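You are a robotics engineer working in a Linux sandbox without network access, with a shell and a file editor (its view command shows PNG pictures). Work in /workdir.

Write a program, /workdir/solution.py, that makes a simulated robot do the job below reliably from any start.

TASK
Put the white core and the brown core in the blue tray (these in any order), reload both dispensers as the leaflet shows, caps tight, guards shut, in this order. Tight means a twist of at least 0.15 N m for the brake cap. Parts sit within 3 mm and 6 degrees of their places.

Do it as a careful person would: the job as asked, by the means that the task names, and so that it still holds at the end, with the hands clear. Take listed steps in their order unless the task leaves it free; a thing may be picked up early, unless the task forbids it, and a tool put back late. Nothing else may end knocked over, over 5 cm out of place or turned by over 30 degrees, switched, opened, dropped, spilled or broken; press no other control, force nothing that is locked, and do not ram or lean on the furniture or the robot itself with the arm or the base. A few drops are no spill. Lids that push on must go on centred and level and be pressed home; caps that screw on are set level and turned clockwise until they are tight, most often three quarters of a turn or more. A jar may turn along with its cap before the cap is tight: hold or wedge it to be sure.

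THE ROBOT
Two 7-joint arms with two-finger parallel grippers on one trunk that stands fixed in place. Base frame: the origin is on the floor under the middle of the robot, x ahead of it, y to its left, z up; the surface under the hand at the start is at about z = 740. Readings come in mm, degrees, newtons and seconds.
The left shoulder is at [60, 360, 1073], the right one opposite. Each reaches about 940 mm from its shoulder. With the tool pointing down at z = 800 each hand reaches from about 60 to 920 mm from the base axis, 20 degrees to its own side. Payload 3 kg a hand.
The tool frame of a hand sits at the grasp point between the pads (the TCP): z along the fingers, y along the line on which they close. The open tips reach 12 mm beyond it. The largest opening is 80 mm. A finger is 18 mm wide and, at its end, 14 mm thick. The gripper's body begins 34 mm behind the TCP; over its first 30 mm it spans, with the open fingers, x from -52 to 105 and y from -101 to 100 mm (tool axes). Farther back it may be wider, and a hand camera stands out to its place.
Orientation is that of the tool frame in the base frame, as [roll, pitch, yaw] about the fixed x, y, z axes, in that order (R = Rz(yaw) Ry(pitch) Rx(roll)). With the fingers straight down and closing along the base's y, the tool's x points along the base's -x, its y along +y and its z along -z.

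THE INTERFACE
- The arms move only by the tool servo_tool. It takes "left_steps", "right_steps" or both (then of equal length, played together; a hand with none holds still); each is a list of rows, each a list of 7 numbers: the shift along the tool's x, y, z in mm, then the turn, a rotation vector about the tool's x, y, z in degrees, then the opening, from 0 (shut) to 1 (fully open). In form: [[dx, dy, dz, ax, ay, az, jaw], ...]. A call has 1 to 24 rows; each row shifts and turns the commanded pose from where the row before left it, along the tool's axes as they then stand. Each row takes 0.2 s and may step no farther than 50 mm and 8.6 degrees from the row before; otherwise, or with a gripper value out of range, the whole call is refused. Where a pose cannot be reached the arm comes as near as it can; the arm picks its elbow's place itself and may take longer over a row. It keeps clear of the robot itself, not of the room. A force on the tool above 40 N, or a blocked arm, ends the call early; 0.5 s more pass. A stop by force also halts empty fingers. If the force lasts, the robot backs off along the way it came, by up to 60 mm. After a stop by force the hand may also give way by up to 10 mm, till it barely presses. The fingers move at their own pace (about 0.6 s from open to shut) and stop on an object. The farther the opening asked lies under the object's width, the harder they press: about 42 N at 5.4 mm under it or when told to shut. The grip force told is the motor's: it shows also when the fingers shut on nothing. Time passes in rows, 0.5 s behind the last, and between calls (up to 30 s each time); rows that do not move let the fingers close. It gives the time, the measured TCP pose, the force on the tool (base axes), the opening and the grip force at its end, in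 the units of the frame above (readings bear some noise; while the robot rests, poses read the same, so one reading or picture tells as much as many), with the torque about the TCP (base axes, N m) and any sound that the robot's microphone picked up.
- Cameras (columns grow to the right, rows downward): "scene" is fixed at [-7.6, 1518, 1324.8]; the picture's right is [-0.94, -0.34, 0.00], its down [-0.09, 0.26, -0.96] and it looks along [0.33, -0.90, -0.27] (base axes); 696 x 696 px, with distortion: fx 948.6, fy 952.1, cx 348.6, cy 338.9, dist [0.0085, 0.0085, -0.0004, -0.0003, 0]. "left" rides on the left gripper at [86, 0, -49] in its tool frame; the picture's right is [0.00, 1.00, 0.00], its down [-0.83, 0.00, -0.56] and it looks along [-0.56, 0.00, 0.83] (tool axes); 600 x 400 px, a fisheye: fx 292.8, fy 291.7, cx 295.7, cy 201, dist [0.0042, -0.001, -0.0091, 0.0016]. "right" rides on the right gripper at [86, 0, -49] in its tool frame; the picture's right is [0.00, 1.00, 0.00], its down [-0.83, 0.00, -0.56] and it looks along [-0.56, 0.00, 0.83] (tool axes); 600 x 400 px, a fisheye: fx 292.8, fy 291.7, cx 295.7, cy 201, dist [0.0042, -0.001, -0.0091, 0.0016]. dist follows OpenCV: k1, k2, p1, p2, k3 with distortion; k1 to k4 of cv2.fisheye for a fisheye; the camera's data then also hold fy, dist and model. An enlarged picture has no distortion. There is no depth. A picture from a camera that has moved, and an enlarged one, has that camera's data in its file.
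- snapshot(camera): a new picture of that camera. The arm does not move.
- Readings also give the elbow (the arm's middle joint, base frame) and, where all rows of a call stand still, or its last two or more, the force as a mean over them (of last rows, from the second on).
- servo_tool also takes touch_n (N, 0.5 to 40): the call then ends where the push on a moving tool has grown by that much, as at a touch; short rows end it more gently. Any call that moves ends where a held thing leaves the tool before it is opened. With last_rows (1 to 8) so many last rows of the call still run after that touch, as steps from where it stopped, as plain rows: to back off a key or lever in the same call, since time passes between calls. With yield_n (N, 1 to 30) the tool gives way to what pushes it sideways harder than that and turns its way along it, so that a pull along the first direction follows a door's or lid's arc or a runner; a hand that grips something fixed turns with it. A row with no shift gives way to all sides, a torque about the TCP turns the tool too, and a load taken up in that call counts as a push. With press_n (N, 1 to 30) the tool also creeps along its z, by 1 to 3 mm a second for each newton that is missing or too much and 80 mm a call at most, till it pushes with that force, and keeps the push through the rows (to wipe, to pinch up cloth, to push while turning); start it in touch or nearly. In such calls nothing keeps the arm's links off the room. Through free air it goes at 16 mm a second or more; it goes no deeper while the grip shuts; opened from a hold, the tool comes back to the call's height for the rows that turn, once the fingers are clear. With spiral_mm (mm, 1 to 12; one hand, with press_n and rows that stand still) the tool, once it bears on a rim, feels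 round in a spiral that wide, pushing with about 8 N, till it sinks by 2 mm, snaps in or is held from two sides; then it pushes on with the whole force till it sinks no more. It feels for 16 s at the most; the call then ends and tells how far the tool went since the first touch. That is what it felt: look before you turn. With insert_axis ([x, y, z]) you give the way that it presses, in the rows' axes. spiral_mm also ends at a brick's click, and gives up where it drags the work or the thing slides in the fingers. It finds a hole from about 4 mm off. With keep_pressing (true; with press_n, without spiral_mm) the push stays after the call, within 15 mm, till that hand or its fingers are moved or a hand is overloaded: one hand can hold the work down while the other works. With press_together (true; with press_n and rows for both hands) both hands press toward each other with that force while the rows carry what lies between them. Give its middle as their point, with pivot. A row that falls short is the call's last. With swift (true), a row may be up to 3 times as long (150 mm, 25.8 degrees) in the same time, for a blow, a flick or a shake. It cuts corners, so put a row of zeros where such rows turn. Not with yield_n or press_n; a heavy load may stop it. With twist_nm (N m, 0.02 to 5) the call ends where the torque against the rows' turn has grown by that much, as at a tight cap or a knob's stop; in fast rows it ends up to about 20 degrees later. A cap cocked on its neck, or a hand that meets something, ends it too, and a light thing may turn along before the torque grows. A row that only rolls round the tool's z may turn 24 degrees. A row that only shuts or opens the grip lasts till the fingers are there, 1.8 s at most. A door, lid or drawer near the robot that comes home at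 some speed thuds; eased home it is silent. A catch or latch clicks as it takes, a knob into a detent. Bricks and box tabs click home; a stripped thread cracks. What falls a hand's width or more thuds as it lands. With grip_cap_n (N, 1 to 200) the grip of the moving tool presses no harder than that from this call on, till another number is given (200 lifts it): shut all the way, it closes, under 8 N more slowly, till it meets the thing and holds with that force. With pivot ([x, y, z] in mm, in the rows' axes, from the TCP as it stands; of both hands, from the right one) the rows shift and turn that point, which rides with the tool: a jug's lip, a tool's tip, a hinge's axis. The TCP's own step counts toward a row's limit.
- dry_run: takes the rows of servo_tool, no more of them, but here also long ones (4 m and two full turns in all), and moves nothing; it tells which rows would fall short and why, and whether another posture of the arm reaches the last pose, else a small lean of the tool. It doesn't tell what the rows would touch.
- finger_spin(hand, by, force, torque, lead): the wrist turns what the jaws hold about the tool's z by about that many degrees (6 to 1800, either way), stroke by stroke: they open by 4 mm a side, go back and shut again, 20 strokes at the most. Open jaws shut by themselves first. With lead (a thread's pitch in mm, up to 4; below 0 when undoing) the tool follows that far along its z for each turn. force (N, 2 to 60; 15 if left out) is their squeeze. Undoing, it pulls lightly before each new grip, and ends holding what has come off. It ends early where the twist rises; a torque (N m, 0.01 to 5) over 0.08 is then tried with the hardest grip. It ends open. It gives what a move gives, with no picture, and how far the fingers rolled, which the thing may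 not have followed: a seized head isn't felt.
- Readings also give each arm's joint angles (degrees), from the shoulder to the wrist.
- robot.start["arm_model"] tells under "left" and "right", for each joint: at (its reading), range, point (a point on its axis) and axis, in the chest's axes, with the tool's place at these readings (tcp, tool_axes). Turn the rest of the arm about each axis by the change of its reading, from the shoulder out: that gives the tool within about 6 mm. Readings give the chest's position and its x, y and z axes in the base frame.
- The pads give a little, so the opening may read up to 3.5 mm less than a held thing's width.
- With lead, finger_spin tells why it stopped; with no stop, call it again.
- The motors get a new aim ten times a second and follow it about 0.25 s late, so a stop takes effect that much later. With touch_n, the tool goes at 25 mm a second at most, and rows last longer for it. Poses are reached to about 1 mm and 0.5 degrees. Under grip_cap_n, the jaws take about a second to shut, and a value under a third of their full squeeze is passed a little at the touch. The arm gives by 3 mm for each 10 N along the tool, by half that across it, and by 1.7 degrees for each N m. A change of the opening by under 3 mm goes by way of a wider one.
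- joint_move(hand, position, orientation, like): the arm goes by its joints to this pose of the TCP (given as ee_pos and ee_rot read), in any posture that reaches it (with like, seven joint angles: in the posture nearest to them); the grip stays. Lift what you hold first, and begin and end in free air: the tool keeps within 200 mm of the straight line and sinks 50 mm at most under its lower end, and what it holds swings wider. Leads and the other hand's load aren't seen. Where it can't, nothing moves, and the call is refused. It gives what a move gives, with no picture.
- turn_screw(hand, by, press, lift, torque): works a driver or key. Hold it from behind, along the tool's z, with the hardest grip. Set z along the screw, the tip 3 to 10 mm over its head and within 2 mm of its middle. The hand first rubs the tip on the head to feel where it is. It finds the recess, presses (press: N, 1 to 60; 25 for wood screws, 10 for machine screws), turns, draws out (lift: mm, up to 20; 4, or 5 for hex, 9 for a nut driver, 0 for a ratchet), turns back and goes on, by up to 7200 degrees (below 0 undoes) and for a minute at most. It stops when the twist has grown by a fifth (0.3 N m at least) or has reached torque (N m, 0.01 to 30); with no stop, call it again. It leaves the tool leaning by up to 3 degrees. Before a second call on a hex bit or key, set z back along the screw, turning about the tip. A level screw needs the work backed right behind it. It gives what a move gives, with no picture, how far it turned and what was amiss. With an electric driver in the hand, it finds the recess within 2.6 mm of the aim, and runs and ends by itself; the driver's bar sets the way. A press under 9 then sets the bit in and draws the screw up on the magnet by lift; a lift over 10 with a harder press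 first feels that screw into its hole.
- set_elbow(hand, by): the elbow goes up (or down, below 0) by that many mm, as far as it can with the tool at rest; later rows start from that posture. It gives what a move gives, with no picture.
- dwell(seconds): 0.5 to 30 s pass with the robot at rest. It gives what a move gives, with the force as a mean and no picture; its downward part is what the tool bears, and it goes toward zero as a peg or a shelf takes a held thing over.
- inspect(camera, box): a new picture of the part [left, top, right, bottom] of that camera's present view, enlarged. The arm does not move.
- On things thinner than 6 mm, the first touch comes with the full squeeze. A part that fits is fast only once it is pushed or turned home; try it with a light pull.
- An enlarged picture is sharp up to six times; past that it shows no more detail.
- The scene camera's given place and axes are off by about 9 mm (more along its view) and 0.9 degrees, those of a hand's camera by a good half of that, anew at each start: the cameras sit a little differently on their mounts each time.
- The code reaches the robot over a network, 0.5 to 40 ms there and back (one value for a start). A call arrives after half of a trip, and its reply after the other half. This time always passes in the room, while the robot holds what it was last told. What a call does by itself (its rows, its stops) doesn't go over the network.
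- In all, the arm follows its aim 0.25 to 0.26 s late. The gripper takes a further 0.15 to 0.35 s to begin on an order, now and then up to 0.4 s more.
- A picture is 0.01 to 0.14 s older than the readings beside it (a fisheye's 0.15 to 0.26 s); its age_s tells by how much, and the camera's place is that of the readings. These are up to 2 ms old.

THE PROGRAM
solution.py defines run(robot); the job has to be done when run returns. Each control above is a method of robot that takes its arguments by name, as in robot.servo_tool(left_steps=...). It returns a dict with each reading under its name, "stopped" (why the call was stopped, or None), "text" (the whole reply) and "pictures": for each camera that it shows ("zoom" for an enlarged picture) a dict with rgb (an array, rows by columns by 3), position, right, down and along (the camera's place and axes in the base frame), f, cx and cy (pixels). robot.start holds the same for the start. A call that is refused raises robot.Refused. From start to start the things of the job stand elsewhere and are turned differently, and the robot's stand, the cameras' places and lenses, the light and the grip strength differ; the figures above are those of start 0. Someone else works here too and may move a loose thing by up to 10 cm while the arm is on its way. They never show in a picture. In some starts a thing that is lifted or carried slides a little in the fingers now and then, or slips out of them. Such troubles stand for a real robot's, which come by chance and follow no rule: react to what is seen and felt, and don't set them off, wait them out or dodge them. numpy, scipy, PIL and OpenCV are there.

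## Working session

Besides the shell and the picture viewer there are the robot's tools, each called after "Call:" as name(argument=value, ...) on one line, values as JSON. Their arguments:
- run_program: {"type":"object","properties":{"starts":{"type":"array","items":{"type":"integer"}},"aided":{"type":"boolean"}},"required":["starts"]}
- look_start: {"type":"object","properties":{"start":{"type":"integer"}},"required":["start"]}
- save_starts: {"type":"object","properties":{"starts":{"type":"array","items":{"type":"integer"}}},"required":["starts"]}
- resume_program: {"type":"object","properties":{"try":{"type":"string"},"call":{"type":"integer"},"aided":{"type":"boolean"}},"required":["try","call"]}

Start 0 reads:
time: 0.0
left_ee_pos: [504.8, 186.9, 1060.2]
left_ee_rot: [180.0, 0.0, -180.0]
left_contact_force: [0.4, -0.1, -0.5]
left_wrist_torque: [0.01, -0.01, -0.01]
left_width: 80.2
left_grasp_force: 0.1
left_joint angles: [15.4, -11.3, 5.7, 132.9, 1.3, 58.3, 20.3]
left_elbow: [77.0, 346.0, 1400.6]
right_ee_pos: [577.6, -306.7, 1009.5]
right_ee_rot: [180.0, 0.0, 180.0]
right_contact_force: [-0.3, 0.1, 0.4]
right_wrist_torque: [0.01, 0.03, -0.01]
right_width: 79.9
right_grasp_force: 0.1
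right_joint angles: [5.0, -0.5, 0.9, 128.8, 0.0, 51.7, 5.8]
right_elbow: [137.2, -352.5, 1391.3]
chest position: [0.1, 0.2, 1073.1]
chest axes: [[1.0, 0.0004, 0.0], [-0.0004, 1.0, 0.0], [0.0, 0.0, 1.0]]
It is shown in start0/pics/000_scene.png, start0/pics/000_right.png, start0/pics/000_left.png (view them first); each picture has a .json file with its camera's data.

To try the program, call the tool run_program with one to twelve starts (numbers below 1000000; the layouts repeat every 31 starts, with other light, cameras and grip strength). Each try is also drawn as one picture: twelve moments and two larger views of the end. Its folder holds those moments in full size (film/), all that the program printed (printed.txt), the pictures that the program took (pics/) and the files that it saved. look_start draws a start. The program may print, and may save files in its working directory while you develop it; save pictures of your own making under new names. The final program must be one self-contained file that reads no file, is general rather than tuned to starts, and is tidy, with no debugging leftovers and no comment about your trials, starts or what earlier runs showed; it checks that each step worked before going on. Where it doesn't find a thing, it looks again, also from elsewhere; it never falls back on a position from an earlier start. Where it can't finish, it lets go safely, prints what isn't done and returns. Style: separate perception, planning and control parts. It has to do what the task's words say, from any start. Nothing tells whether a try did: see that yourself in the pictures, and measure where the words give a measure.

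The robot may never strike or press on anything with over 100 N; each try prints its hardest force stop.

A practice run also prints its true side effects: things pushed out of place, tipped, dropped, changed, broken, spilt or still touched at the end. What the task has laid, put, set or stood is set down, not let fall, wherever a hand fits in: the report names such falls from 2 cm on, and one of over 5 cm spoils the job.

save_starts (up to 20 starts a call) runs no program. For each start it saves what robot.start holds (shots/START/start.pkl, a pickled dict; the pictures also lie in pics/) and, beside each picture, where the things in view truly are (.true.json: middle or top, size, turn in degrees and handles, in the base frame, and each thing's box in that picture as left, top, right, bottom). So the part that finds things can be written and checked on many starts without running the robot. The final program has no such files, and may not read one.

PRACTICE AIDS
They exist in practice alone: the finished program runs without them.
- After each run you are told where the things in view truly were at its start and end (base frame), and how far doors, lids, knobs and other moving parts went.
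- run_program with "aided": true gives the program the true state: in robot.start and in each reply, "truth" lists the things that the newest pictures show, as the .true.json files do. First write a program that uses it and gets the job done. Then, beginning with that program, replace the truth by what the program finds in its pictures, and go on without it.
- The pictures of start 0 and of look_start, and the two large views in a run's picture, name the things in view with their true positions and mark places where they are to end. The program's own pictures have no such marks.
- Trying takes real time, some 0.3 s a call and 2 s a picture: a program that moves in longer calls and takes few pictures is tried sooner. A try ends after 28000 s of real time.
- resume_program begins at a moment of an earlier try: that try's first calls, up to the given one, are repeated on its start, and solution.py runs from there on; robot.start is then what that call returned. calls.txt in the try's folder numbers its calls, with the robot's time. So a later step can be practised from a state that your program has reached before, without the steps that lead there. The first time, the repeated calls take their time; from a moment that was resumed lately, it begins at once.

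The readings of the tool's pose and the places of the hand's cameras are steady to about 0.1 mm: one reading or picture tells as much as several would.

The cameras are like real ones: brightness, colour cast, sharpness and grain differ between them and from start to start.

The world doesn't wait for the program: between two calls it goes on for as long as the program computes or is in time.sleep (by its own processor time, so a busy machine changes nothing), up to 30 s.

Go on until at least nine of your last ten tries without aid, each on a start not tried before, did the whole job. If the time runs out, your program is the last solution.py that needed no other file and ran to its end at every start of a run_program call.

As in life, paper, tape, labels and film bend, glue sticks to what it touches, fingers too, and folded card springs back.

```bash
cd /workdir; ls -laR . | head -50; cat start0/pics/*.json; nproc; free -g; python3 -c "import cv2, numpy, scipy; print(cv2.__version__, numpy.__version__, scipy.__version__)"
```

```text
.:
total 16
drwxr-xr-x  4 agent agent 4096 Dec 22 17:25 .
drwxr-xr-x 22 root  root  4096 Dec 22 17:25 ..
drwxr-xr-x  2 agent agent 4096 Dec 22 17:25 pics
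drwxr-xr-x  3 agent agent 4096 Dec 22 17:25 start0

./pics:
total 8
drwxr-xr-x 2 agent agent 4096 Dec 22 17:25 .
drwxr-xr-x 4 agent agent 4096 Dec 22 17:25 ..

./start0:
total 12
drwxr-xr-x 3 agent agent 4096 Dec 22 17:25 .
drwxr-xr-x 4 agent agent 4096 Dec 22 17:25 ..
drwxr-xr-x 2 agent agent 4096 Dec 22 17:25 pics

./start0/pics:
total 1248
drwxr-xr-x 2 agent agent   4096 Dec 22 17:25 .
drwxr-xr-x 3 agent agent   4096 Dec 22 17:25 ..
-rw-r--r-- 1 agent agent    268 Jan  1  1970 000_left.json
-rw-r--r-- 1 agent agent 326627 Jan  1  1970 000_left.png
-rw-r--r-- 1 agent agent    268 Jan  1  1970 000_right.json
-rw-r--r-- 1 agent agent 315918 Jan  1  1970 000_right.png
-rw-r--r-- 1 agent agent    276 Jan  1  1970 000_scene.json
-rw-r--r-- 1 agent agent 607979 Jan  1  1970 000_scene.png
{"position": [419.1, 185.6, 1108.9], "right": [0.001, 1.0, 0.0005], "down": [0.8269, -0.001, 0.5625], "along": [0.5625, -0.0001, -0.8269], "f": 292.8, "cx": 295.7, "cy": 201.0, "fy": 291.7, "dist": [0.0042, -0.001, -0.0091, 0.0016], "model": "fisheye", "age_s": 0.247}{"position": [491.2, -306.0, 1056.8], "right": [0.0004, 1.0, 0.0001], "down": [0.8264, -0.0004, 0.563], "along": [0.563, -0.0002, -0.8264], "f": 292.8, "cx": 295.7, "cy": 201.0, "fy": 291.7, "dist": [0.0042, -0.001, -0.0091, 0.0016], "model": "fisheye", "age_s": 0.22}{"position": [-7.6, 1518.0, 1324.8], "right": [-0.9399, -0.3416, 0.0], "down": [-0.0931, 0.2563, -0.9621], "along": [0.3286, -0.9042, -0.2727], "f": 948.6, "cx": 348.6, "cy": 338.9, "fy": 952.1, "dist": [0.0085, 0.0085, -0.0004, -0.0003, 0], "model": "radial", "age_s": 0.057}2
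               total        used        free      shared  buff/cache   available
Mem:               3           0           3           0           0           3
Swap:              0           0           0
4.12.0 2.3.5 1.16.1
```

View /workdir/start0/pics/000_scene.png

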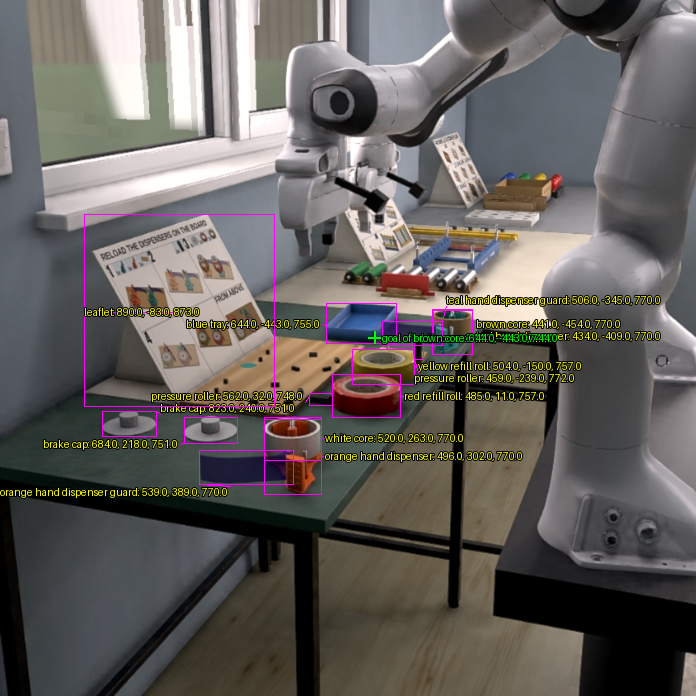

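View /workdir/start0/pics/000_right.png

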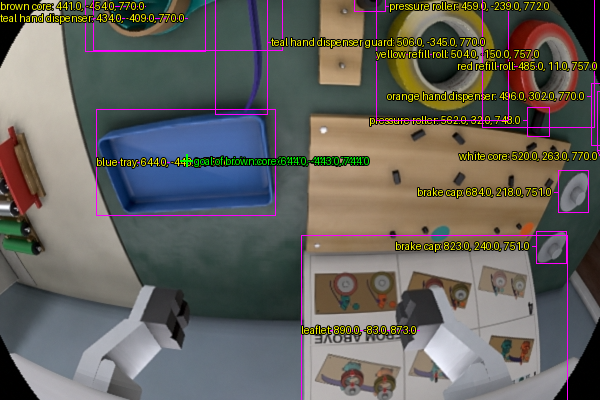

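View /workdir/start0/pics/000_left.png

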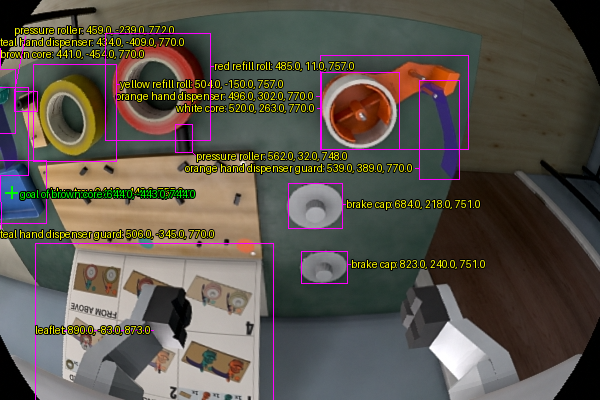

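Call:
save_starts(starts=[0,1,2,3,4,5,6,7,8,9,10,11,12,13,14,15,16,17,18,19])

```text
shots/0: start.pkl, pics/000_scene.true.json, pics/000_right.true.json, pics/000_left.true.json
shots/1: start.pkl, pics/000_scene.true.json, pics/000_right.true.json, pics/000_left.true.json
shots/2: start.pkl, pics/000_scene.true.json, pics/000_right.true.json, pics/000_left.true.json
shots/3: start.pkl, pics/000_scene.true.json, pics/000_right.true.json, pics/000_left.true.json
shots/4: start.pkl, pics/000_scene.true.json, pics/000_right.true.json, pics/000_left.true.json
shots/5: start.pkl, pics/000_scene.true.json, pics/000_right.true.json, pics/000_left.true.json
shots/6: start.pkl, pics/000_scene.true.json, pics/000_right.true.json, pics/000_left.true.json
shots/7: start.pkl, pics/000_scene.true.json, pics/000_right.true.json, pics/000_left.true.json
shots/8: start.pkl, pics/000_scene.true.json, pics/000_right.true.json, pics/000_left.true.json
shots/9: start.pkl, pics/000_scene.true.json, pics/000_right.true.json, pics/000_left.true.json
shots/10: start.pkl, pics/000_scene.true.json, pics/000_right.true.json, pics/000_left.true.json
shots/11: start.pkl, pics/000_scene.true.json, pics/000_right.true.json, pics/000_left.true.json
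shots/12: start.pkl, pics/000_scene.true.json, pics/000_right.true.json, pics/000_left.true.json
shots/13: start.pkl, pics/000_scene.true.json, pics/000_right.true.json, pics/000_left.true.json
shots/14: start.pkl, pics/000_scene.true.json, pics/000_right.true.json, pics/000_left.true.json
shots/15: start.pkl, pics/000_scene.true.json, pics/000_right.true.json, pics/000_left.true.json
shots/16: start.pkl, pics/000_scene.true.json, pics/000_right.true.json, pics/000_left.true.json
shots/17: start.pkl, pics/000_scene.true.json, pics/000_right.true.json, pics/000_left.true.json
shots/18: start.pkl, pics/000_scene.true.json, pics/000_right.true.json, pics/000_left.true.json
shots/19: start.pkl, pics/000_scene.true.json, pics/000_right.true.json, pics/000_left.true.json
```

```bash
cd /workdir; ls -R shots | head -40; cat shots/0/pics/*scene.true.json; python3 -c "
import pickle
d=pickle.load(open('shots/0/start.pkl','rb'))
for k,v in d.items():
    if k!='pictures': print(k, v)
    else:
        for c,p in v.items(): print(c, {a:(b if a!='rgb' else b.shape) for a,b in p.items()})
"; pip list 2>/dev/null
```

```text
shots:
0
1
10
11
12
13
14
15
16
17
18
19
2
3
4
5
6
7
8
9

shots/0:
pics
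start.pkl

shots/0/pics:
000_left.json
000_left.png
000_left.true.json
000_right.json
000_right.png
000_right.true.json
000_scene.json
000_scene.png
000_scene.true.json

shots/1:
pics
start.pkl
{"time_s": 0.0, "things": [{"name": "white core", "centre": [520.0, 263.0, 770.0], "size": [85.0, 85.0, 36.0], "yaw": -128.0, "tilt": 0, "foot_top_z": [752.0, 788.0], "box": [264, 417, 321, 460]}, {"name": "scrap tray", "top": [644.0, -443.0, 744.0], "size": [209.0, 109.0], "yaw": -86.0}, {"name": "brown core", "centre": [441.0, -454.0, 770.0], "size": [85.0, 85.0, 36.0], "yaw": -81.0, "tilt": 0, "foot_top_z": [752.0, 788.0], "box": [433, 310, 472, 336]}, {"name": "orange hand dispenser", "centre": [496.0, 302.0, 770.0], "size": [88.0, 178.0, 61.0], "yaw": 32.0, "tilt": 0, "foot_top_z": [740.0, 801.0], "box": [264, 419, 321, 494]}, {"name": "pressure roller", "centre": [562.0, 32.0, 748.0], "size": [17.0, 17.0, 36.0], "yaw": 88.0, "tilt": 90, "foot_top_z": [737.0, 759.0], "box": [309, 393, 332, 405]}, {"name": "yellow refill roll", "centre": [504.0, -150.0, 757.0], "size": [120.0, 120.0, 35.0], "yaw": 90.0, "tilt": 0, "foot_top_z": [740.0, 775.0], "box": [352, 349, 414, 384]}, {"name": "teal hand dispenser", "centre": [434.0, -409.0, 770.0], "size": [88.0, 178.0, 61.0], "yaw": 9.0, "tilt": 0, "foot_top_z": [740.0, 801.0], "box": [432, 309, 472, 354]}, {"name": "pressure roller", "centre": [459.0, -239.0, 772.0], "size": [17.0, 17.0, 36.0], "yaw": -68.0, "tilt": 0, "foot_top_z": [754.0, 790.0], "box": [414, 339, 423, 359]}, {"name": "red refill roll", "centre": [485.0, 11.0, 757.0], "size": [120.0, 120.0, 35.0], "yaw": -81.0, "tilt": 0, "foot_top_z": [740.0, 775.0], "box": [332, 374, 400, 417]}, {"name": "brake cap", "centre": [823.0, 240.0, 751.0], "size": [86.0, 86.0, 23.0], "yaw":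 174.0, "tilt": 0, "foot_top_z": [740.0, 763.0], "box": [102, 411, 156, 436]}, {"name": "brake cap", "centre": [684.0, 218.0, 751.0], "size": [86.0, 86.0, 23.0], "yaw": 122.0, "tilt": 0, "foot_top_z": [740.0, 763.0], "box": [184, 417, 237, 443]}, {"name": "teal hand dispenser guard", "centre": [506.0, -345.0, 770.0], "handles": [[566.0, -352.0, 772.0]], "moves": "turns", "axis": [0.0, 0.0, 1.0], "pivot": [446.0, -360.0, 765.0], "now": 70.0, "shut_open": [14.0, 70.0], "box": [382, 321, 442, 345]}, {"name": "blue tray", "centre": [644.0, -443.0, 755.0], "size": [215.0, 115.0, 30.0], "yaw": -86.0, "tilt": 0, "foot_top_z": [740.0, 770.0], "box": [326, 303, 396, 343]}, {"name": "orange hand dispenser guard", "centre": [539.0, 389.0, 770.0], "handles": [[596.0, 405.0, 772.0]], "moves": "turns", "axis": [0.0, 0.0, 1.0], "pivot": [489.0, 352.0, 765.0], "now": 70.0, "shut_open": [14.0, 70.0], "box": [199, 450, 293, 484]}, {"name": "leaflet", "centre": [890.0, -83.0, 873.0], "size": [420.0, 193.0, 265.0], "yaw": -90.0, "tilt": 0, "foot_top_z": [740.0, 1005.0], "box": [84, 214, 274, 406]}]}stopped None
text time: 0.0
left_ee_pos: [504.8, 186.9, 1060.2]
left_ee_rot: [180.0, 0.0, -180.0]
left_contact_force: [0.4, -0.1, -0.5]
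left_wrist_torque: [0.01, -0.01, -0.01]
left_width: 80.2
left_grasp_force: 0.1
left_joint angles: [15.4, -11.3, 5.7, 132.9, 1.3, 58.3, 20.3]
left_elbow: [77.0, 346.0, 1400.6]
right_ee_pos: [577.6, -306.7, 1009.5]
right_ee_rot: [180.0, 0.0, 180.0]
right_contact_force: [-0.3, 0.1, 0.4]
right_wrist_torque: [0.01, 0.03, -0.01]
right_width: 79.9
right_grasp_force: 0.1
right_joint angles: [5.0, -0.5, 0.9, 128.8, 0.0, 51.7, 5.8]
right_elbow: [137.2, -352.5, 1391.3]
chest position: [0.1, 0.2, 1073.1]
chest axes: [[1.0, 0.0004, 0.0], [-0.0004, 1.0, 0.0], [0.0, 0.0, 1.0]]
time 0.0
left_ee_pos [504.8, 186.9, 1060.2]
left_ee_rot [180.0, 0.0, -180.0]
left_contact_force [0.4, -0.1, -0.5]
left_wrist_torque [0.01, -0.01, -0.01]
left_width 80.2
left_grasp_force 0.1
left_joint angles [15.4, -11.3, 5.7, 132.9, 1.3, 58.3, 20.3]
left_elbow [77.0, 346.0, 1400.6]
right_ee_pos [577.6, -306.7, 1009.5]
right_ee_rot [180.0, 0.0, 180.0]
right_contact_force [-0.3, 0.1, 0.4]
right_wrist_torque [0.01, 0.03, -0.01]
right_width 79.9
right_grasp_force 0.1
right_joint angles [5.0, -0.5, 0.9, 128.8, 0.0, 51.7, 5.8]
right_elbow [137.2, -352.5, 1391.3]
chest position [0.1, 0.2, 1073.1]
chest axes [[1.0, 0.0004, 0.0], [-0.0004, 1.0, 0.0], [0.0, 0.0, 1.0]]
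scene {'position': array([  -7.6, 1518. , 1324.8]), 'right': array([-0.9399, -0.3416,  0.    ]), 'down': array([-0.0931,  0.2563, -0.9621]), 'along': array([ 0.3286, -0.9042, -0.2727]), 'f': 948.6, 'cx': 348.6, 'cy': 338.9, 'fy': 952.1, 'dist': array([ 0.0085,  0.0085, -0.0004, -0.0003,  0.    ]), 'model': 'radial', 'age_s': 0.057, 'rgb': (696, 696, 3)}
right {'position': array([ 491.2, -306. , 1056.8]), 'right': array([4.e-04, 1.e+00, 1.e-04]), 'down': array([ 8.264e-01, -4.000e-04,  5.630e-01]), 'along': array([ 5.630e-01, -2.000e-04, -8.264e-01]), 'f': 292.8, 'cx': 295.7, 'cy': 201.0, 'fy': 291.7, 'dist': array([ 0.0042, -0.001 , -0.0091,  0.0016]), 'model': 'fisheye', 'age_s': 0.22, 'rgb': (400, 600, 3)}
left {'position': array([ 419.1,  185.6, 1108.9]), 'right': array([1.e-03, 1.e+00, 5.e-04]), 'down': array([ 0.8269, -0.001 ,  0.5625]), 'along': array([ 5.625e-01, -1.000e-04, -8.269e-01]), 'f': 292.8, 'cx': 295.7, 'cy': 201.0, 'fy': 291.7, 'dist': array([ 0.0042, -0.001 , -0.0091,  0.0016]), 'model': 'fisheye', 'age_s': 0.247, 'rgb': (400, 600, 3)}
arm_model {'left': {'at': [15.41, -11.26, 5.66, 132.94, 1.29, 58.3, 20.26], 'range': [[-164.0, 164.0], [-99.0, 99.0], [-164.0, 164.0], [6.0, 174.0], [-164.0, 164.0], [-33.0, 179.0], [-209.0, 119.0]], 'point': [[60.0, 360.0, 0.0], [60.0, 360.0, 0.0], [0.5, 376.4, 309.9], [76.0, 347.2, 325.9], [422.4, 217.2, 194.1], [422.4, 217.2, 194.1], [504.9, 186.7, 87.1]], 'axis': [[0.0, 0.0, -1.0], [0.2657, 0.9641, 0.0], [0.1883, -0.0519, -0.9807], [0.3576, 0.9337, 0.0193], [-0.7978, 0.2947, 0.5259], [0.3466, 0.938, 0.0001], [0.0004, -0.0003, 1.0]], 'slides': [False, False, False, False, False, False, False], 'tcp': [504.8, 186.8, -12.9], 'tool_axes': [[-1.0, 0.0003, 0.0004], [0.0003, 1.0, 0.0003], [-0.0004, 0.0003, -1.0]]}, 'right':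 {'at': [5.01, -0.52, 0.85, 128.81, 0.01, 51.71, 5.84], 'range': [[-164.0, 164.0], [-99.0, 99.0], [-164.0, 164.0], [6.0, 174.0], [-164.0, 164.0], [-33.0, 179.0], [-209.0, 119.0]], 'point': [[60.0, -360.0, 0.0], [60.0, -360.0, 0.0], [57.2, -360.3, 316.0], [139.2, -351.8, 316.7], [489.9, -315.9, 143.5], [489.9, -315.9, 143.5], [577.4, -306.9, 36.5]], 'axis': [[0.0, 0.0, 1.0], [-0.0873, 0.9962, 0.0], [-0.009, -0.0008, 1.0], [-0.1021, 0.9948, -0.0001], [0.7808, 0.0801, -0.6197], [-0.102, 0.9948, 0.0], [0.0, 0.0, -1.0]], 'slides': [False, False, False, False, False, False, False], 'tcp': [577.4, -306.9, -63.5], 'tool_axes': [[-1.0, -0.0003, 0.0], [-0.0003, 1.0, 0.0], [0.0, 0.0, -1.0]]}}
```

Call:
save_starts(starts=[20,21,22,23,24,25,26,27,28,29,30,31,32,33,34,35,36,37,38,39])

```text
shots/20: start.pkl, pics/000_scene.true.json, pics/000_right.true.json, pics/000_left.true.json
shots/21: start.pkl, pics/000_scene.true.json, pics/000_right.true.json, pics/000_left.true.json
shots/22: start.pkl, pics/000_scene.true.json, pics/000_right.true.json, pics/000_left.true.json
shots/23: start.pkl, pics/000_scene.true.json, pics/000_right.true.json, pics/000_left.true.json
shots/24: start.pkl, pics/000_scene.true.json, pics/000_right.true.json, pics/000_left.true.json
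shots/25: start.pkl, pics/000_scene.true.json, pics/000_right.true.json, pics/000_left.true.json
shots/26: start.pkl, pics/000_scene.true.json, pics/000_right.true.json, pics/000_left.true.json
shots/27: start.pkl, pics/000_scene.true.json, pics/000_right.true.json, pics/000_left.true.json
shots/28: start.pkl, pics/000_scene.true.json, pics/000_right.true.json, pics/000_left.true.json
shots/29: start.pkl, pics/000_scene.true.json, pics/000_right.true.json, pics/000_left.true.json
shots/30: start.pkl, pics/000_scene.true.json, pics/000_right.true.json, pics/000_left.true.json
shots/31: start.pkl, pics/000_scene.true.json, pics/000_right.true.json, pics/000_left.true.json
shots/32: start.pkl, pics/000_scene.true.json, pics/000_right.true.json, pics/000_left.true.json
shots/33: start.pkl, pics/000_scene.true.json, pics/000_right.true.json, pics/000_left.true.json
shots/34: start.pkl, pics/000_scene.true.json, pics/000_right.true.json, pics/000_left.true.json
shots/35: start.pkl, pics/000_scene.true.json, pics/000_right.true.json, pics/000_left.true.json
shots/36: start.pkl, pics/000_scene.true.json, pics/000_right.true.json, pics/000_left.true.json
shots/37: start.pkl, pics/000_scene.true.json, pics/000_right.true.json, pics/000_left.true.json
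shots/38: start.pkl, pics/000_scene.true.json, pics/000_right.true.json, pics/000_left.true.json
shots/39: start.pkl, pics/000_scene.true.json, pics/000_right.true.json, pics/000_left.true.json
```

```bash
cd /workdir; python3 -c "
import json,glob,pickle
for s in range(20):
    th={}
    allt=[]
    for c in ['scene','left','right']:
        for t in json.load(open(f'shots/{s}/pics/000_{c}.true.json'))['things']:
            key=(t['name'],tuple(t.get('centre',t.get('top'))))
            if key not in th: th[key]=t
    d=pickle.load(open(f'shots/{s}/start.pkl','rb'))
    print('---',s,d['left_ee_pos'],d['right_ee_pos'],d['chest position'],d['pictures']['scene']['position'])
    for k in sorted(th):
        t=th[k]
        print('   ',k[0],k[1],t.get('size'),t.get('yaw'),t.get('tilt'),t.get('foot_top_z'),t.get('pivot',''),t.get('now',''),t.get('shut_open',''),t.get('handles',''))
" | head -170; python3 -m pip list 2>/dev/null; python3 --version; which gcc g++
```

```text
--- 0 [504.8, 186.9, 1060.2] [577.6, -306.7, 1009.5] [0.1, 0.2, 1073.1] [  -7.6 1518.  1324.8]
    blue tray (644.0, -443.0, 755.0) [215.0, 115.0, 30.0] -86.0 0 [740.0, 770.0]    
    brake cap (684.0, 218.0, 751.0) [86.0, 86.0, 23.0] 122.0 0 [740.0, 763.0]    
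    brake cap (823.0, 240.0, 751.0) [86.0, 86.0, 23.0] 174.0 0 [740.0, 763.0]    
    brown core (441.0, -454.0, 770.0) [85.0, 85.0, 36.0] -81.0 0 [752.0, 788.0]    
    leaflet (890.0, -83.0, 873.0) [420.0, 193.0, 265.0] -90.0 0 [740.0, 1005.0]    
    orange hand dispenser (496.0, 302.0, 770.0) [88.0, 178.0, 61.0] 32.0 0 [740.0, 801.0]    
    orange hand dispenser guard (539.0, 389.0, 770.0) None None None None [489.0, 352.0, 765.0] 70.0 [14.0, 70.0] [[596.0, 405.0, 772.0]]
    pressure roller (459.0, -239.0, 772.0) [17.0, 17.0, 36.0] -68.0 0 [754.0, 790.0]    
    pressure roller (562.0, 32.0, 748.0) [17.0, 17.0, 36.0] 88.0 90 [737.0, 759.0]    
    red refill roll (485.0, 11.0, 757.0) [120.0, 120.0, 35.0] -81.0 0 [740.0, 775.0]    
    scrap tray (644.0, -443.0, 744.0) [209.0, 109.0] -86.0 None None    
    teal hand dispenser (434.0, -409.0, 770.0) [88.0, 178.0, 61.0] 9.0 0 [740.0, 801.0]    
    teal hand dispenser guard (506.0, -345.0, 770.0) None None None None [446.0, -360.0, 765.0] 70.0 [14.0, 70.0] [[566.0, -352.0, 772.0]]
    white core (520.0, 263.0, 770.0) [85.0, 85.0, 36.0] -128.0 0 [752.0, 788.0]    
    yellow refill roll (504.0, -150.0, 757.0) [120.0, 120.0, 35.0] 90.0 0 [740.0, 775.0]    
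--- 1 [470.5, 225.4, 1077.4] [512.0, -148.0, 1028.4] [0.2, 0.2, 1073.1] [ 294.8 -898.6 1085. ]
    brake cap (771.0, 490.0, 751.0) [86.0, 86.0, 23.0] -81.0 0 [740.0, 763.0]    
    brake cap (890.0, 376.0, 751.0) [86.0, 86.0, 23.0] -92.0 0 [740.0, 763.0]    
    brown core (645.0, -232.0, 770.0) [85.0, 85.0, 36.0] 52.0 0 [752.0, 788.0]    
    orange hand dispenser (590.0, 396.0, 771.0) [88.0, 178.0, 61.0] -67.0 0 [740.0, 802.0]    
    orange hand dispenser guard (669.0, 341.0, 771.0) None None None None [641.0, 396.0, 765.0] 70.0 [14.0, 70.0] [[676.0, 281.0, 773.0]]
    pressure roller (473.0, -241.0, 758.0) [17.0, 17.0, 36.0] -148.0 0 [740.0, 776.0]    
    pressure roller (688.0, -36.0, 770.0) [17.0, 17.0, 36.0] 143.0 0 [752.0, 788.0]    
    red refill roll (537.0, 197.0, 757.0) [120.0, 120.0, 35.0] -173.0 0 [740.0, 775.0]    
    scrap tray (846.0, -281.0, 744.0) [209.0, 109.0] -89.0 None None    
    teal hand dispenser (618.0, -267.0, 770.0) [88.0, 178.0, 61.0] 142.0 0 [740.0, 801.0]    
    teal hand dispenser guard (521.0, -257.0, 770.0) None None None None [572.0, -292.0, 765.0] 70.0 [14.0, 70.0] [[486.0, -209.0, 772.0]]
    white core (548.0, 379.0, 770.0) [85.0, 85.0, 36.0] 132.0 0 [752.0, 789.0]    
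    yellow refill roll (534.0, 16.0, 757.0) [120.0, 120.0, 35.0] 97.0 0 [740.0, 775.0]    
--- 2 [612.8, 292.2, 1036.4] [594.3, -193.6, 1000.5] [-0.0, -0.1, 1072.9] [  163.7 -1305.2  1141.8]
    blue tray (787.0, -392.0, 755.0) [215.0, 115.0, 30.0] -118.0 0 [740.0, 770.0]    
    brake cap (807.0, 259.0, 751.0) [86.0, 86.0, 23.0] -49.0 0 [740.0, 763.0]    
    brake cap (835.0, 390.0, 751.0) [86.0, 86.0, 23.0] 160.0 0 [740.0, 763.0]    
    brown core (613.0, -416.0, 770.0) [85.0, 85.0, 36.0] -83.0 0 [752.0, 788.0]    
    orange hand dispenser (617.0, 404.0, 770.0) [88.0, 178.0, 61.0] -96.0 0 [740.0, 801.0]    
    orange hand dispenser guard (660.0, 317.0, 770.0) None None None None [662.0, 379.0, 765.0] 70.0 [14.0, 70.0] [[639.0, 261.0, 772.0]]
    pressure roller (670.0, -213.0, 758.0) [17.0, 17.0, 36.0] 159.0 0 [740.0, 776.0]    
    pressure roller (804.0, -171.0, 770.0) [17.0, 17.0, 36.0] 178.0 0 [752.0, 788.0]    
    red refill roll (597.0, 171.0, 757.0) [120.0, 120.0, 35.0] 116.0 0 [740.0, 775.0]    
    scrap tray (787.0, -392.0, 744.0) [209.0, 109.0] -118.0 None None    
    teal hand dispenser (607.0, -371.0, 770.0) [88.0, 178.0, 61.0] 7.0 0 [740.0, 801.0]    
    teal hand dispenser guard (683.0, -310.0, 770.0) None None None None [622.0, -322.0, 765.0] 70.0 [14.0, 70.0] [[742.0, -319.0, 772.0]]
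    white core (573.0, 408.0, 770.0) [85.0, 85.0, 36.0] 104.0 0 [752.0, 788.0]    
    yellow refill roll (595.0, -48.0, 757.0) [120.0, 120.0, 35.0] 88.0 0 [740.0, 775.0]    
--- 3 [570.8, 226.1, 1030.6] [529.0, -163.3, 1022.8] [0.0, -0.2, 1073.1] [ 189.2  875.9 1138.9]
    brake cap (848.0, 269.0, 751.0) [86.0, 86.0, 23.0] -22.0 0 [740.0, 763.0]    
    brake cap (856.0, 406.0, 751.0) [86.0, 86.0, 23.0] -140.0 0 [740.0, 763.0]    
    brown core (676.0, -357.0, 770.0) [85.0, 85.0, 36.0] 88.0 0 [752.0, 788.0]    
    orange hand dispenser (642.0, 323.0, 770.0) [88.0, 178.0, 61.0] -80.0 0 [740.0, 801.0]    
    orange hand dispenser guard (707.0, 252.0, 770.0) None None None None [692.0, 312.0, 765.0] 70.0 [14.0, 70.0] [[701.0, 192.0, 772.0]]
    pressure roller (576.0, -385.0, 758.0) [17.0, 17.0, 36.0] 90.0 0 [740.0, 776.0]    
    pressure roller (798.0, -175.0, 770.0) [17.0, 17.0, 36.0] -151.0 0 [752.0, 788.0]    
    red refill roll (550.0, 154.0, 757.0) [120.0, 120.0, 35.0] -148.0 0 [740.0, 775.0]    
    scrap tray (862.0, -379.0, 744.0) [209.0, 109.0] -89.0 None None    
    teal hand dispenser (674.0, -402.0, 770.0) [88.0, 178.0, 61.0] 178.0 0 [740.0, 801.0]    
    teal hand dispenser guard (590.0, -450.0, 770.0) None None None None [652.0, -448.0, 765.0] 70.0 [14.0, 70.0] [[534.0, -431.0, 772.0]]
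    white core (597.0, 315.0, 770.0) [85.0, 85.0, 36.0] 120.0 0 [752.0, 788.0]    
    yellow refill roll (578.0, -43.0, 757.0) [120.0, 120.0, 35.0] 39.0 0 [740.0, 775.0]    
--- 4 [516.8, 308.9, 1081.1] [662.8, -165.5, 1052.6] [0.2, 0.0, 1073.0] [   30.5 -1180.   1447.8]
    blue tray (690.0, -372.0, 755.0) [215.0, 115.0, 30.0] -96.0 0 [740.0, 770.0]    
    brake cap (619.0, 263.0, 751.0) [86.0, 86.0, 23.0] -176.0 0 [740.0, 763.0]    
    brake cap (775.0, 294.0, 751.0) [86.0, 86.0, 23.0] -148.0 0 [740.0, 763.0]    
    brown core (452.0, -407.0, 770.0) [85.0, 85.0, 36.0] -66.0 0 [752.0, 788.0]    
    leaflet (795.0, -23.0, 873.0) [420.0, 193.0, 265.0] -90.0 0 [740.0, 1005.0]    
    orange hand dispenser (402.0, 403.0, 770.0) [88.0, 178.0, 61.0] -152.0 0 [740.0, 801.0]    
    orange hand dispenser guard (354.0, 319.0, 770.0) None None None None [406.0, 352.0, 765.0] 70.0 [14.0, 70.0] [[295.0, 306.0, 772.0]]
    pressure roller (385.0, 28.0, 758.0) [17.0, 17.0, 36.0] 173.0 0 [740.0, 776.0]    
    pressure roller (472.0, -220.0, 758.0) [17.0, 17.0, 36.0] 59.0 0 [740.0, 776.0]    
    red refill roll (375.0, 187.0, 757.0) [120.0, 120.0, 35.0] -140.0 0 [740.0, 775.0]    
    scrap tray (690.0, -372.0, 744.0) [209.0, 109.0] -96.0 None None    
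    teal hand dispenser (433.0, -366.0, 770.0) [88.0, 178.0, 61.0] 24.0 0 [740.0, 801.0]    
    teal hand dispenser guard (487.0, -286.0, 770.0) None None None None [433.0, -315.0, 765.0] 70.0 [14.0, 70.0] [[546.0, -277.0, 772.0]]
    white core (381.0, 442.0, 770.0) [85.0, 85.0, 36.0] 48.0 0 [752.0, 788.0]    
    yellow refill roll (392.0, -77.0, 757.0) [120.0, 120.0, 35.0] 106.0 0 [740.0, 775.0]    
--- 5 [544.1, 222.5, 1069.2] [587.8, -254.9, 1065.6] [0.1, 0.0, 1073.1] [  218.6 -1016.1  1176.8]
    blue tray (780.0, -455.0, 755.0) [215.0, 115.0, 30.0] -79.0 0 [740.0, 770.0]    
    brake cap (668.0, 209.0, 751.0) [86.0, 86.0, 23.0] 96.0 0 [740.0, 763.0]    
    brake cap (815.0, 272.0, 751.0) [86.0, 86.0, 23.0] -28.0 0 [740.0, 763.0]    
    brown core (396.0, -466.0, 770.0) [85.0, 85.0, 36.0] 163.0 0 [752.0, 788.0]    
    leaflet (844.0, -80.0, 873.0) [420.0, 193.0, 265.0] -90.0 0 [740.0, 1005.0]    
    orange hand dispenser (561.0, 344.0, 770.0) [88.0, 178.0, 61.0] -72.0 0 [740.0, 801.0]    
    orange hand dispenser guard (634.0, 281.0, 770.0) None None None None [612.0, 338.0, 765.0] 70.0 [14.0, 70.0] [[637.0, 221.0, 772.0]]
    pressure roller (592.0, -184.0, 770.0) [17.0, 17.0, 36.0] -49.0 0 [752.0, 788.0]    
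    pressure roller (614.0, -75.0, 770.0) [17.0, 17.0, 36.0] -121.0 0 [752.0, 788.0]    
    red refill roll (449.0, 130.0, 757.0) [120.0, 120.0, 35.0] -20.0 0 [740.0, 775.0]    
    scrap tray (780.0, -455.0, 744.0) [209.0, 109.0] -79.0 None None    
    teal hand dispenser (439.0, -479.0, 770.0) [88.0, 178.0, 61.0] -107.0 0 [740.0, 801.0]    
    white core (518.0, 330.0, 770.0) [85.0, 85.0, 36.0] 128.0 0 [752.0, 788.0]    
    yellow refill roll (454.0, -156.0, 757.0) [120.0, 120.0, 35.0] 87.0 0 [740.0, 775.0]    
--- 6 [453.8, 261.5, 1083.6] [649.8, -238.2, 1087.3] [-0.0, -0.1, 1073.0] [ 314.4 -882.3 1320.7]
    blue tray (811.0, -334.0, 755.0) [215.0, 115.0, 30.0] -105.0 0 [740.0, 770.0]    
    brake cap (491.0, 288.0, 751.0) [86.0, 86.0, 23.0] -178.0 0 [740.0, 763.0]    
    brake cap (818.0, 427.0, 751.0) [86.0, 86.0, 23.0] 106.0 0 [740.0, 763.0]    
    brown core (556.0, -314.0, 770.0) [85.0, 85.0, 36.0] 119.0 0 [752.0, 788.0]    
    leaflet (891.0, 23.0, 873.0) [420.0, 193.0, 265.0] -91.0 0 [740.0, 1005.0]    
    orange hand dispenser (579.0, 422.0, 770.0) [88.0, 178.0, 61.0] -105.0 0 [740.0, 801.0]    
    orange hand dispenser guard (608.0, 329.0, 770.0) None None None None [619.0, 390.0, 765.0] 70.0 [14.0, 70.0] [[578.0, 278.0, 772.0]]
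    pressure roller (638.0, -50.0, 770.0) [17.0, 17.0, 36.0] 149.0 0 [752.0, 788.0]    
    pressure roller (705.0, 85.0, 770.0) [17.0, 17.0, 36.0] 168.0 0 [752.0, 788.0]    
    red refill roll (504.0, 105.0, 757.0) [120.0, 120.0, 35.0] 130.0 0 [740.0, 775.0]    
    scrap tray (811.0, -334.0, 744.0) [209.0, 109.0] -105.0 None None    
    teal hand dispenser (578.0, -353.0, 770.0) [88.0, 178.0, 61.0] -151.0 0 [740.0, 801.0]    
    teal hand dispenser guard (532.0, -438.0, 770.0) None None None None [583.0, -404.0, 765.0] 70.0 [14.0, 70.0] [[473.0, -452.0, 772.0]]
    white core (536.0, 433.0, 770.0) [85.0, 85.0, 36.0] 95.0 0 [752.0, 788.0]    
    yellow refill roll (520.0, -57.0, 757.0) [120.0, 120.0, 35.0] 85.0 0 [740.0, 775.0]    
--- 7 [479.7, 325.3, 1054.1] [575.9, -114.1, 1019.5] [0.1, -0.0, 1073.1] [-223.7 1165.3 1133. ]
    blue tray (842.0, -268.0, 755.0) [215.0, 115.0, 30.0] -86.0 0 [740.0, 770.0]    
    brake cap (551.0, 356.0, 751.0) [86.0, 86.0, 23.0] -27.0 0 [740.0, 763.0]    
    brake cap (805.0, 418.0, 751.0) [86.0, 86.0, 23.0] 22.0 0 [740.0, 763.0]    
    brown core (602.0, -262.0, 770.0) [85.0, 85.0, 36.0] -86.0 0 [752.0, 788.0]    
    orange hand dispenser (645.0, 539.0, 770.0) [88.0, 178.0, 61.0] -87.0 0 [740.0, 801.0]    
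    orange hand dispenser guard (700.0, 459.0, 770.0) None None None None [693.0, 521.0, 765.0] 70.0 [14.0, 70.0] [[686.0, 401.0, 772.0]]
    pressure roller (606.0, 79.0, 758.0) [17.0, 17.0, 36.0] -102.0 0 [740.0, 776.0]    
    pressure roller (782.0, 140.0, 770.0) [17.0, 17.0, 36.0] -91.0 0 [752.0, 788.0]    
    red refill roll (549.0, 195.0, 757.0) [120.0, 120.0, 35.0] -104.0 0 [740.0, 775.0]    
    scrap tray (842.0, -268.0, 744.0) [209.0, 109.0] -86.0 None None    
    teal hand dispenser (600.0, -217.0, 770.0) [88.0, 178.0, 61.0] 4.0 0 [740.0, 801.0]    
    teal hand dispenser guard (678.0, -160.0, 770.0) None None None None [617.0, -168.0, 765.0] 70.0 [14.0, 70.0] [[737.0, -173.0, 772.0]]
    white core (600.0, 537.0, 770.0) [85.0, 85.0, 36.0] 113.0 0 [752.0, 788.0]    
    yellow refill roll (516.0, 27.0, 757.0) [120.0, 120.0, 35.0] 92.0 0 [740.0, 775.0]    
--- 8 [553.3, 219.1, 1023.6] [529.5, -163.1, 1021.0] [0.1, -0.2, 1073.0] [ 235.7 -891.1 1254.9]
    blue tray (816.0, -362.0, 755.0) [215.0, 115.0, 30.0] -102.0 0 [740.0, 770.0]    
    brake cap (737.0, 333.0, 751.0) [86.0, 86.0, 23.0] 103.0 0 [740.0, 763.0]    
    brake cap (890.0, 306.0, 751.0) [86.0, 86.0, 23.0] -3.0 0 [740.0, 763.0]    
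    brown core (573.0, -303.0, 770.0) [85.0, 85.0, 36.0] -167.0 0 [752.0, 788.0]    
    orange hand dispenser (550.0, 421.0, 770.0) [88.0, 178.0, 61.0] 2.0 0 [740.0, 801.0]    
    orange hand dispenser guard (630.0, 474.0, 770.0) None None None None [569.0, 469.0, 765.0] 70.0 [14.0, 70.0] [[688.0, 460.0, 772.0]]
    pressure roller (523.0, -173.0, 772.0) [17.0, 17.0, 36.0] -72.0 0 [754.0, 790.0]    
    pressure roller (762.0, -132.0, 770.0) [17.0, 17.0, 36.0] -137.0 0 [752.0, 788.0]    
    red refill roll (516.0, 192.0, 757.0) [120.0, 120.0, 35.0] -151.0 0 [740.0, 775.0]    
    scrap tray (816.0, -362.0, 744.0) [209.0, 109.0] -102.0 None None    
    teal hand dispenser (617.0, -294.0, 770.0) [88.0, 178.0, 61.0] -77.0 0 [740.0, 801.0]    
    teal hand dispenser guard (685.0, -363.0, 770.0) None None None None [667.0, -303.0, 765.0] 70.0 [14.0, 70.0] [[682.0, -422.0, 772.0]]
    white core (551.0, 376.0, 770.0) [85.0, 85.0, 36.0] -158.0 0 [752.0, 788.0]    
    yellow refill roll (532.0, -57.0, 757.0) [120.0, 120.0, 35.0] 95.0 0 [740.0, 775.0]    
--- 9 [578.9, 300.3, 1060.3] [452.3, -245.2, 1073.5] [0.1, 0.1, 1072.9] [  11.9 -816.3 1077.2]
    brake cap (748.0, 304.0, 751.0) [86.0, 86.0, 23.0] 90.0 0 [740.0, 763.0]    
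    brake cap (897.0, 326.0, 751.0) [86.0, 86.0, 23.0] 134.0 0 [740.0, 763.0]    
    brown core (571.0, -383.0, 770.0) [85.0, 85.0, 36.0] -153.0 0 [752.0, 788.0]    
    orange hand dispenser (566.0, 294.0, 770.0) [88.0, 178.0, 61.0] -147.0 0 [740.0, 801.0]    
    orange hand dispenser guard (526.0, 206.0, 770.0) None None None None [575.0, 243.0, 765.0] 70.0 [14.0, 70.0] [[469.0, 188.0, 772.0]]
    pressure roller (717.0, 44.0, 770.0) [17.0, 17.0, 36.0] 37.0 0 [752.0, 788.0]    
    pressure roller (773.0, -35.0, 770.0) [17.0, 17.0, 36.0] 20.0 0 [752.0, 788.0]    
    red refill roll (524.0, 73.0, 757.0) [120.0, 120.0, 35.0] 118.0 0 [740.0, 775.0]    
    scrap tray (815.0, -398.0, 744.0) [209.0, 109.0] -98.0 None None    
    teal hand dispenser (611.0, -362.0, 770.0) [88.0, 178.0, 61.0] -63.0 0 [740.0, 801.0]    
    teal hand dispenser guard (694.0, -412.0, 770.0) None None None None [662.0, -359.0, 765.0] 70.0 [14.0, 70.0] [[706.0, -471.0, 772.0]]
    white core (542.0, 331.0, 770.0) [85.0, 85.0, 36.0] 53.0 0 [752.0, 788.0]    
    yellow refill roll (564.0, -124.0, 757.0) [120.0, 120.0, 35.0] 54.0 0 [740.0, 775.0]    
--- 10 [488.4, 352.1, 1048.1] [654.9, -218.9, 989.0] [0.1, 0.1, 1073.0] [-183.  1104.3 1446.3]
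    blue tray (822.0, -323.0, 755.0) [215.0, 115.0, 30.0] -90.0 0 [740.0, 770.0]    
    brake cap (730.0, 435.0, 751.0) [86.0, 86.0, 23.0] -3.0 0 [740.0, 763.0]    
    brake cap (889.0, 391.0, 751.0) [86.0, 86.0, 23.0] 79.0 0 [740.0, 763.0]    
    brown core (651.0, -234.0, 770.0) [85.0, 85.0, 36.0] 109.0 0 [752.0, 788.0]    
    end stop (685.0, -610.0, 773.0) [8.0, 156.0, 50.0] -90.0 0 [748.0, 798.0]    
    leaflet (944.0, 70.0, 873.0) [420.0, 193.0, 265.0] -90.0 0 [740.0, 1005.0]    
    orange hand dispenser (577.0, 515.0, 770.0) [88.0, 178.0, 61.0] -31.0 0 [740.0, 801.0]    
    orange hand dispenser guard (673.0, 517.0, 770.0) None None None None [618.0, 545.0, 765.0] 70.0 [14.0, 70.0] [[714.0, 473.0, 772.0]]
    pressure roller (607.0, -150.0, 748.0) [17.0, 17.0, 36.0] -157.0 90 [737.0, 759.0]    
    pressure roller (732.0, -11.0, 770.0) [17.0, 17.0, 36.0] -127.0 0 [752.0, 788.0]    
    red refill roll (551.0, 316.0, 757.0) [120.0, 120.0, 35.0] 94.0 0 [740.0, 775.0]    
    scrap tray (822.0, -323.0, 744.0) [209.0, 109.0] -90.0 None None    
    teal hand dispenser (666.0, -277.0, 770.0) [88.0, 178.0, 61.0] -161.0 0 [740.0, 801.0]    
    teal hand dispenser guard (605.0, -352.0, 770.0) None None None None [662.0, -328.0, 765.0] 70.0 [14.0, 70.0] [[545.0, -355.0, 772.0]]
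    white core (553.0, 476.0, 770.0) [85.0, 85.0, 36.0] 169.0 0 [752.0, 788.0]    
    yellow refill roll (538.0, 14.0, 757.0) [120.0, 120.0, 35.0] 89.0 0 [740.0, 775.0]    
--- 11 [554.8, 216.6, 1084.0] [612.4, -308.1, 1011.9] [0.1, 0.1, 1072.8] [ 299.8  799.3 1320.1]
    blue tray (783.0, -399.0, 755.0) [215.0, 115.0, 30.0] -93.0 0 [740.0, 770.0]    
    brake cap (483.0, 375.0, 751.0) [86.0, 86.0, 23.0] -87.0 0 [740.0, 763.0]    
Python 3.13.15Traceback (most recent call last):
  File "<string>", line 14, in <module>
    print('   ',k[0],k[1],t.get('size'),t.get('yaw'),t.get('tilt'),t.get('foot_top_z'),t.get('pivot',''),t.get('now',''),t.get('shut_open',''),t.get('handles',''))
    ~~~~~^^^^^^^^^^^^^^^^^^^^^^^^^^^^^^^^^^^^^^^^^^^^^^^^^^^^^^^^^^^^^^^^^^^^^^^^^^^^^^^^^^^^^^^^^^^^^^^^^^^^^^^^^^^^^^^^^^^^^^^^^^^^^^^^^^^^^^^^^^^^^^^^^^^^^^^^^^
BrokenPipeError: [Errno 32] Broken pipe
which: no gcc in (/usr/local/sbin:/usr/local/bin:/usr/sbin:/usr/bin:/sbin:/bin)
which: no g++ in (/usr/local/sbin:/usr/local/bin:/usr/sbin:/usr/bin:/sbin:/bin)
```

```bash
cd /workdir; mkdir -p v; cat > mont.py <<'E'
import sys,cv2,numpy as np
def mont(files,cols,out,scale=1.0,label=True):
    ims=[cv2.imread(f) if isinstance(f,str) else f for f in files]
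    ims=[cv2.resize(i,None,fx=scale,fy=scale,interpolation=cv2.INTER_AREA if scale<1 else cv2.INTER_CUBIC) for i in ims]
    h=max(i.shape[0] for i in ims); w=max(i.shape[1] for i in ims)
    rows=(len(ims)+cols-1)//cols
    M=np.zeros((rows*h,cols*w,3),np.uint8)
    for k,i in enumerate(ims):
        r,c=divmod(k,cols); M[r*h:r*h+i.shape[0],c*w:c*w+i.shape[1]]=i
        if label and isinstance(files[k],str): cv2.putText(M,files[k][-28:],(c*w+3,r*h+12),0,0.4,(0,255,255),1)
    cv2.imwrite(out,M)
if __name__=='__main__':
    mont(sys.argv[4:],int(sys.argv[2]),sys.argv[1],float(sys.argv[3]))
E
python3 mont.py v/a.png 3 1 shots/{1,2,3}/pics/000_left.png shots/{1,2,3}/pics/000_right.png shots/{4,5,6}/pics/000_left.png
cat > solution.py <<'E'
import numpy as np
from scipy.spatial.transform import Rotation as Ro
def pose(r,h):
    return np.array(r[h+'_ee_pos']), Ro.from_euler('xyz',r[h+'_ee_rot'],degrees=True).as_matrix()
def Rdown(yaw,tilt=0):
    return Ro.from_euler('z',yaw,degrees=True).as_matrix()@np.diag([-1.,1,-1])@Ro.from_euler('y',tilt,degrees=True).as_matrix()
S={}
def move(robot,h,p,R,jaw=1.0):
    p0,R0=pose(S['r'],h)
    d=np.array(p)-p0; rv=Ro.from_matrix(R0.T@R).as_rotvec(degrees=True)
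    n=int(max(1,np.ceil(np.linalg.norm(d)/40),np.ceil(np.linalg.norm(rv)/8)))
    rows=[];Rc=R0
    for i in range(n):
        rows.append(list(Rc.T@d/n)+list(rv/n)+[jaw]); Rc=Rc@Ro.from_rotvec(rv/n,degrees=True).as_matrix()
    for i in range(0,n,24):
        S['r']=robot.servo_tool(**{h+'_steps':rows[i:i+24]})
    print(S['r']['text'], list(S['r'].get('pictures',{})))
def run(robot):
    S['r']=robot.start
    move(robot,'right',[720,-83,950],Rdown(0,-20))
    robot.snapshot(camera='right')
    for b in ([100,0,300,133],[300,0,500,133],[100,133,300,266],[300,133,500,266]):
        r=robot.inspect(camera='right',box=b)
        print({k:(v if k!='rgb' else v.shape) for k,v in r['pictures']['zoom'].items()})
    robot.inspect(camera='scene',box=[84,214,274,406])
    move(robot,'right',[650,-83,950],Rdown(0,0))
    robot.snapshot(camera='right')
    move(robot,'right',[650,-83,1000],Rdown(0,34))
    robot.snapshot(camera='right')
E
```

```text
(no output)
```

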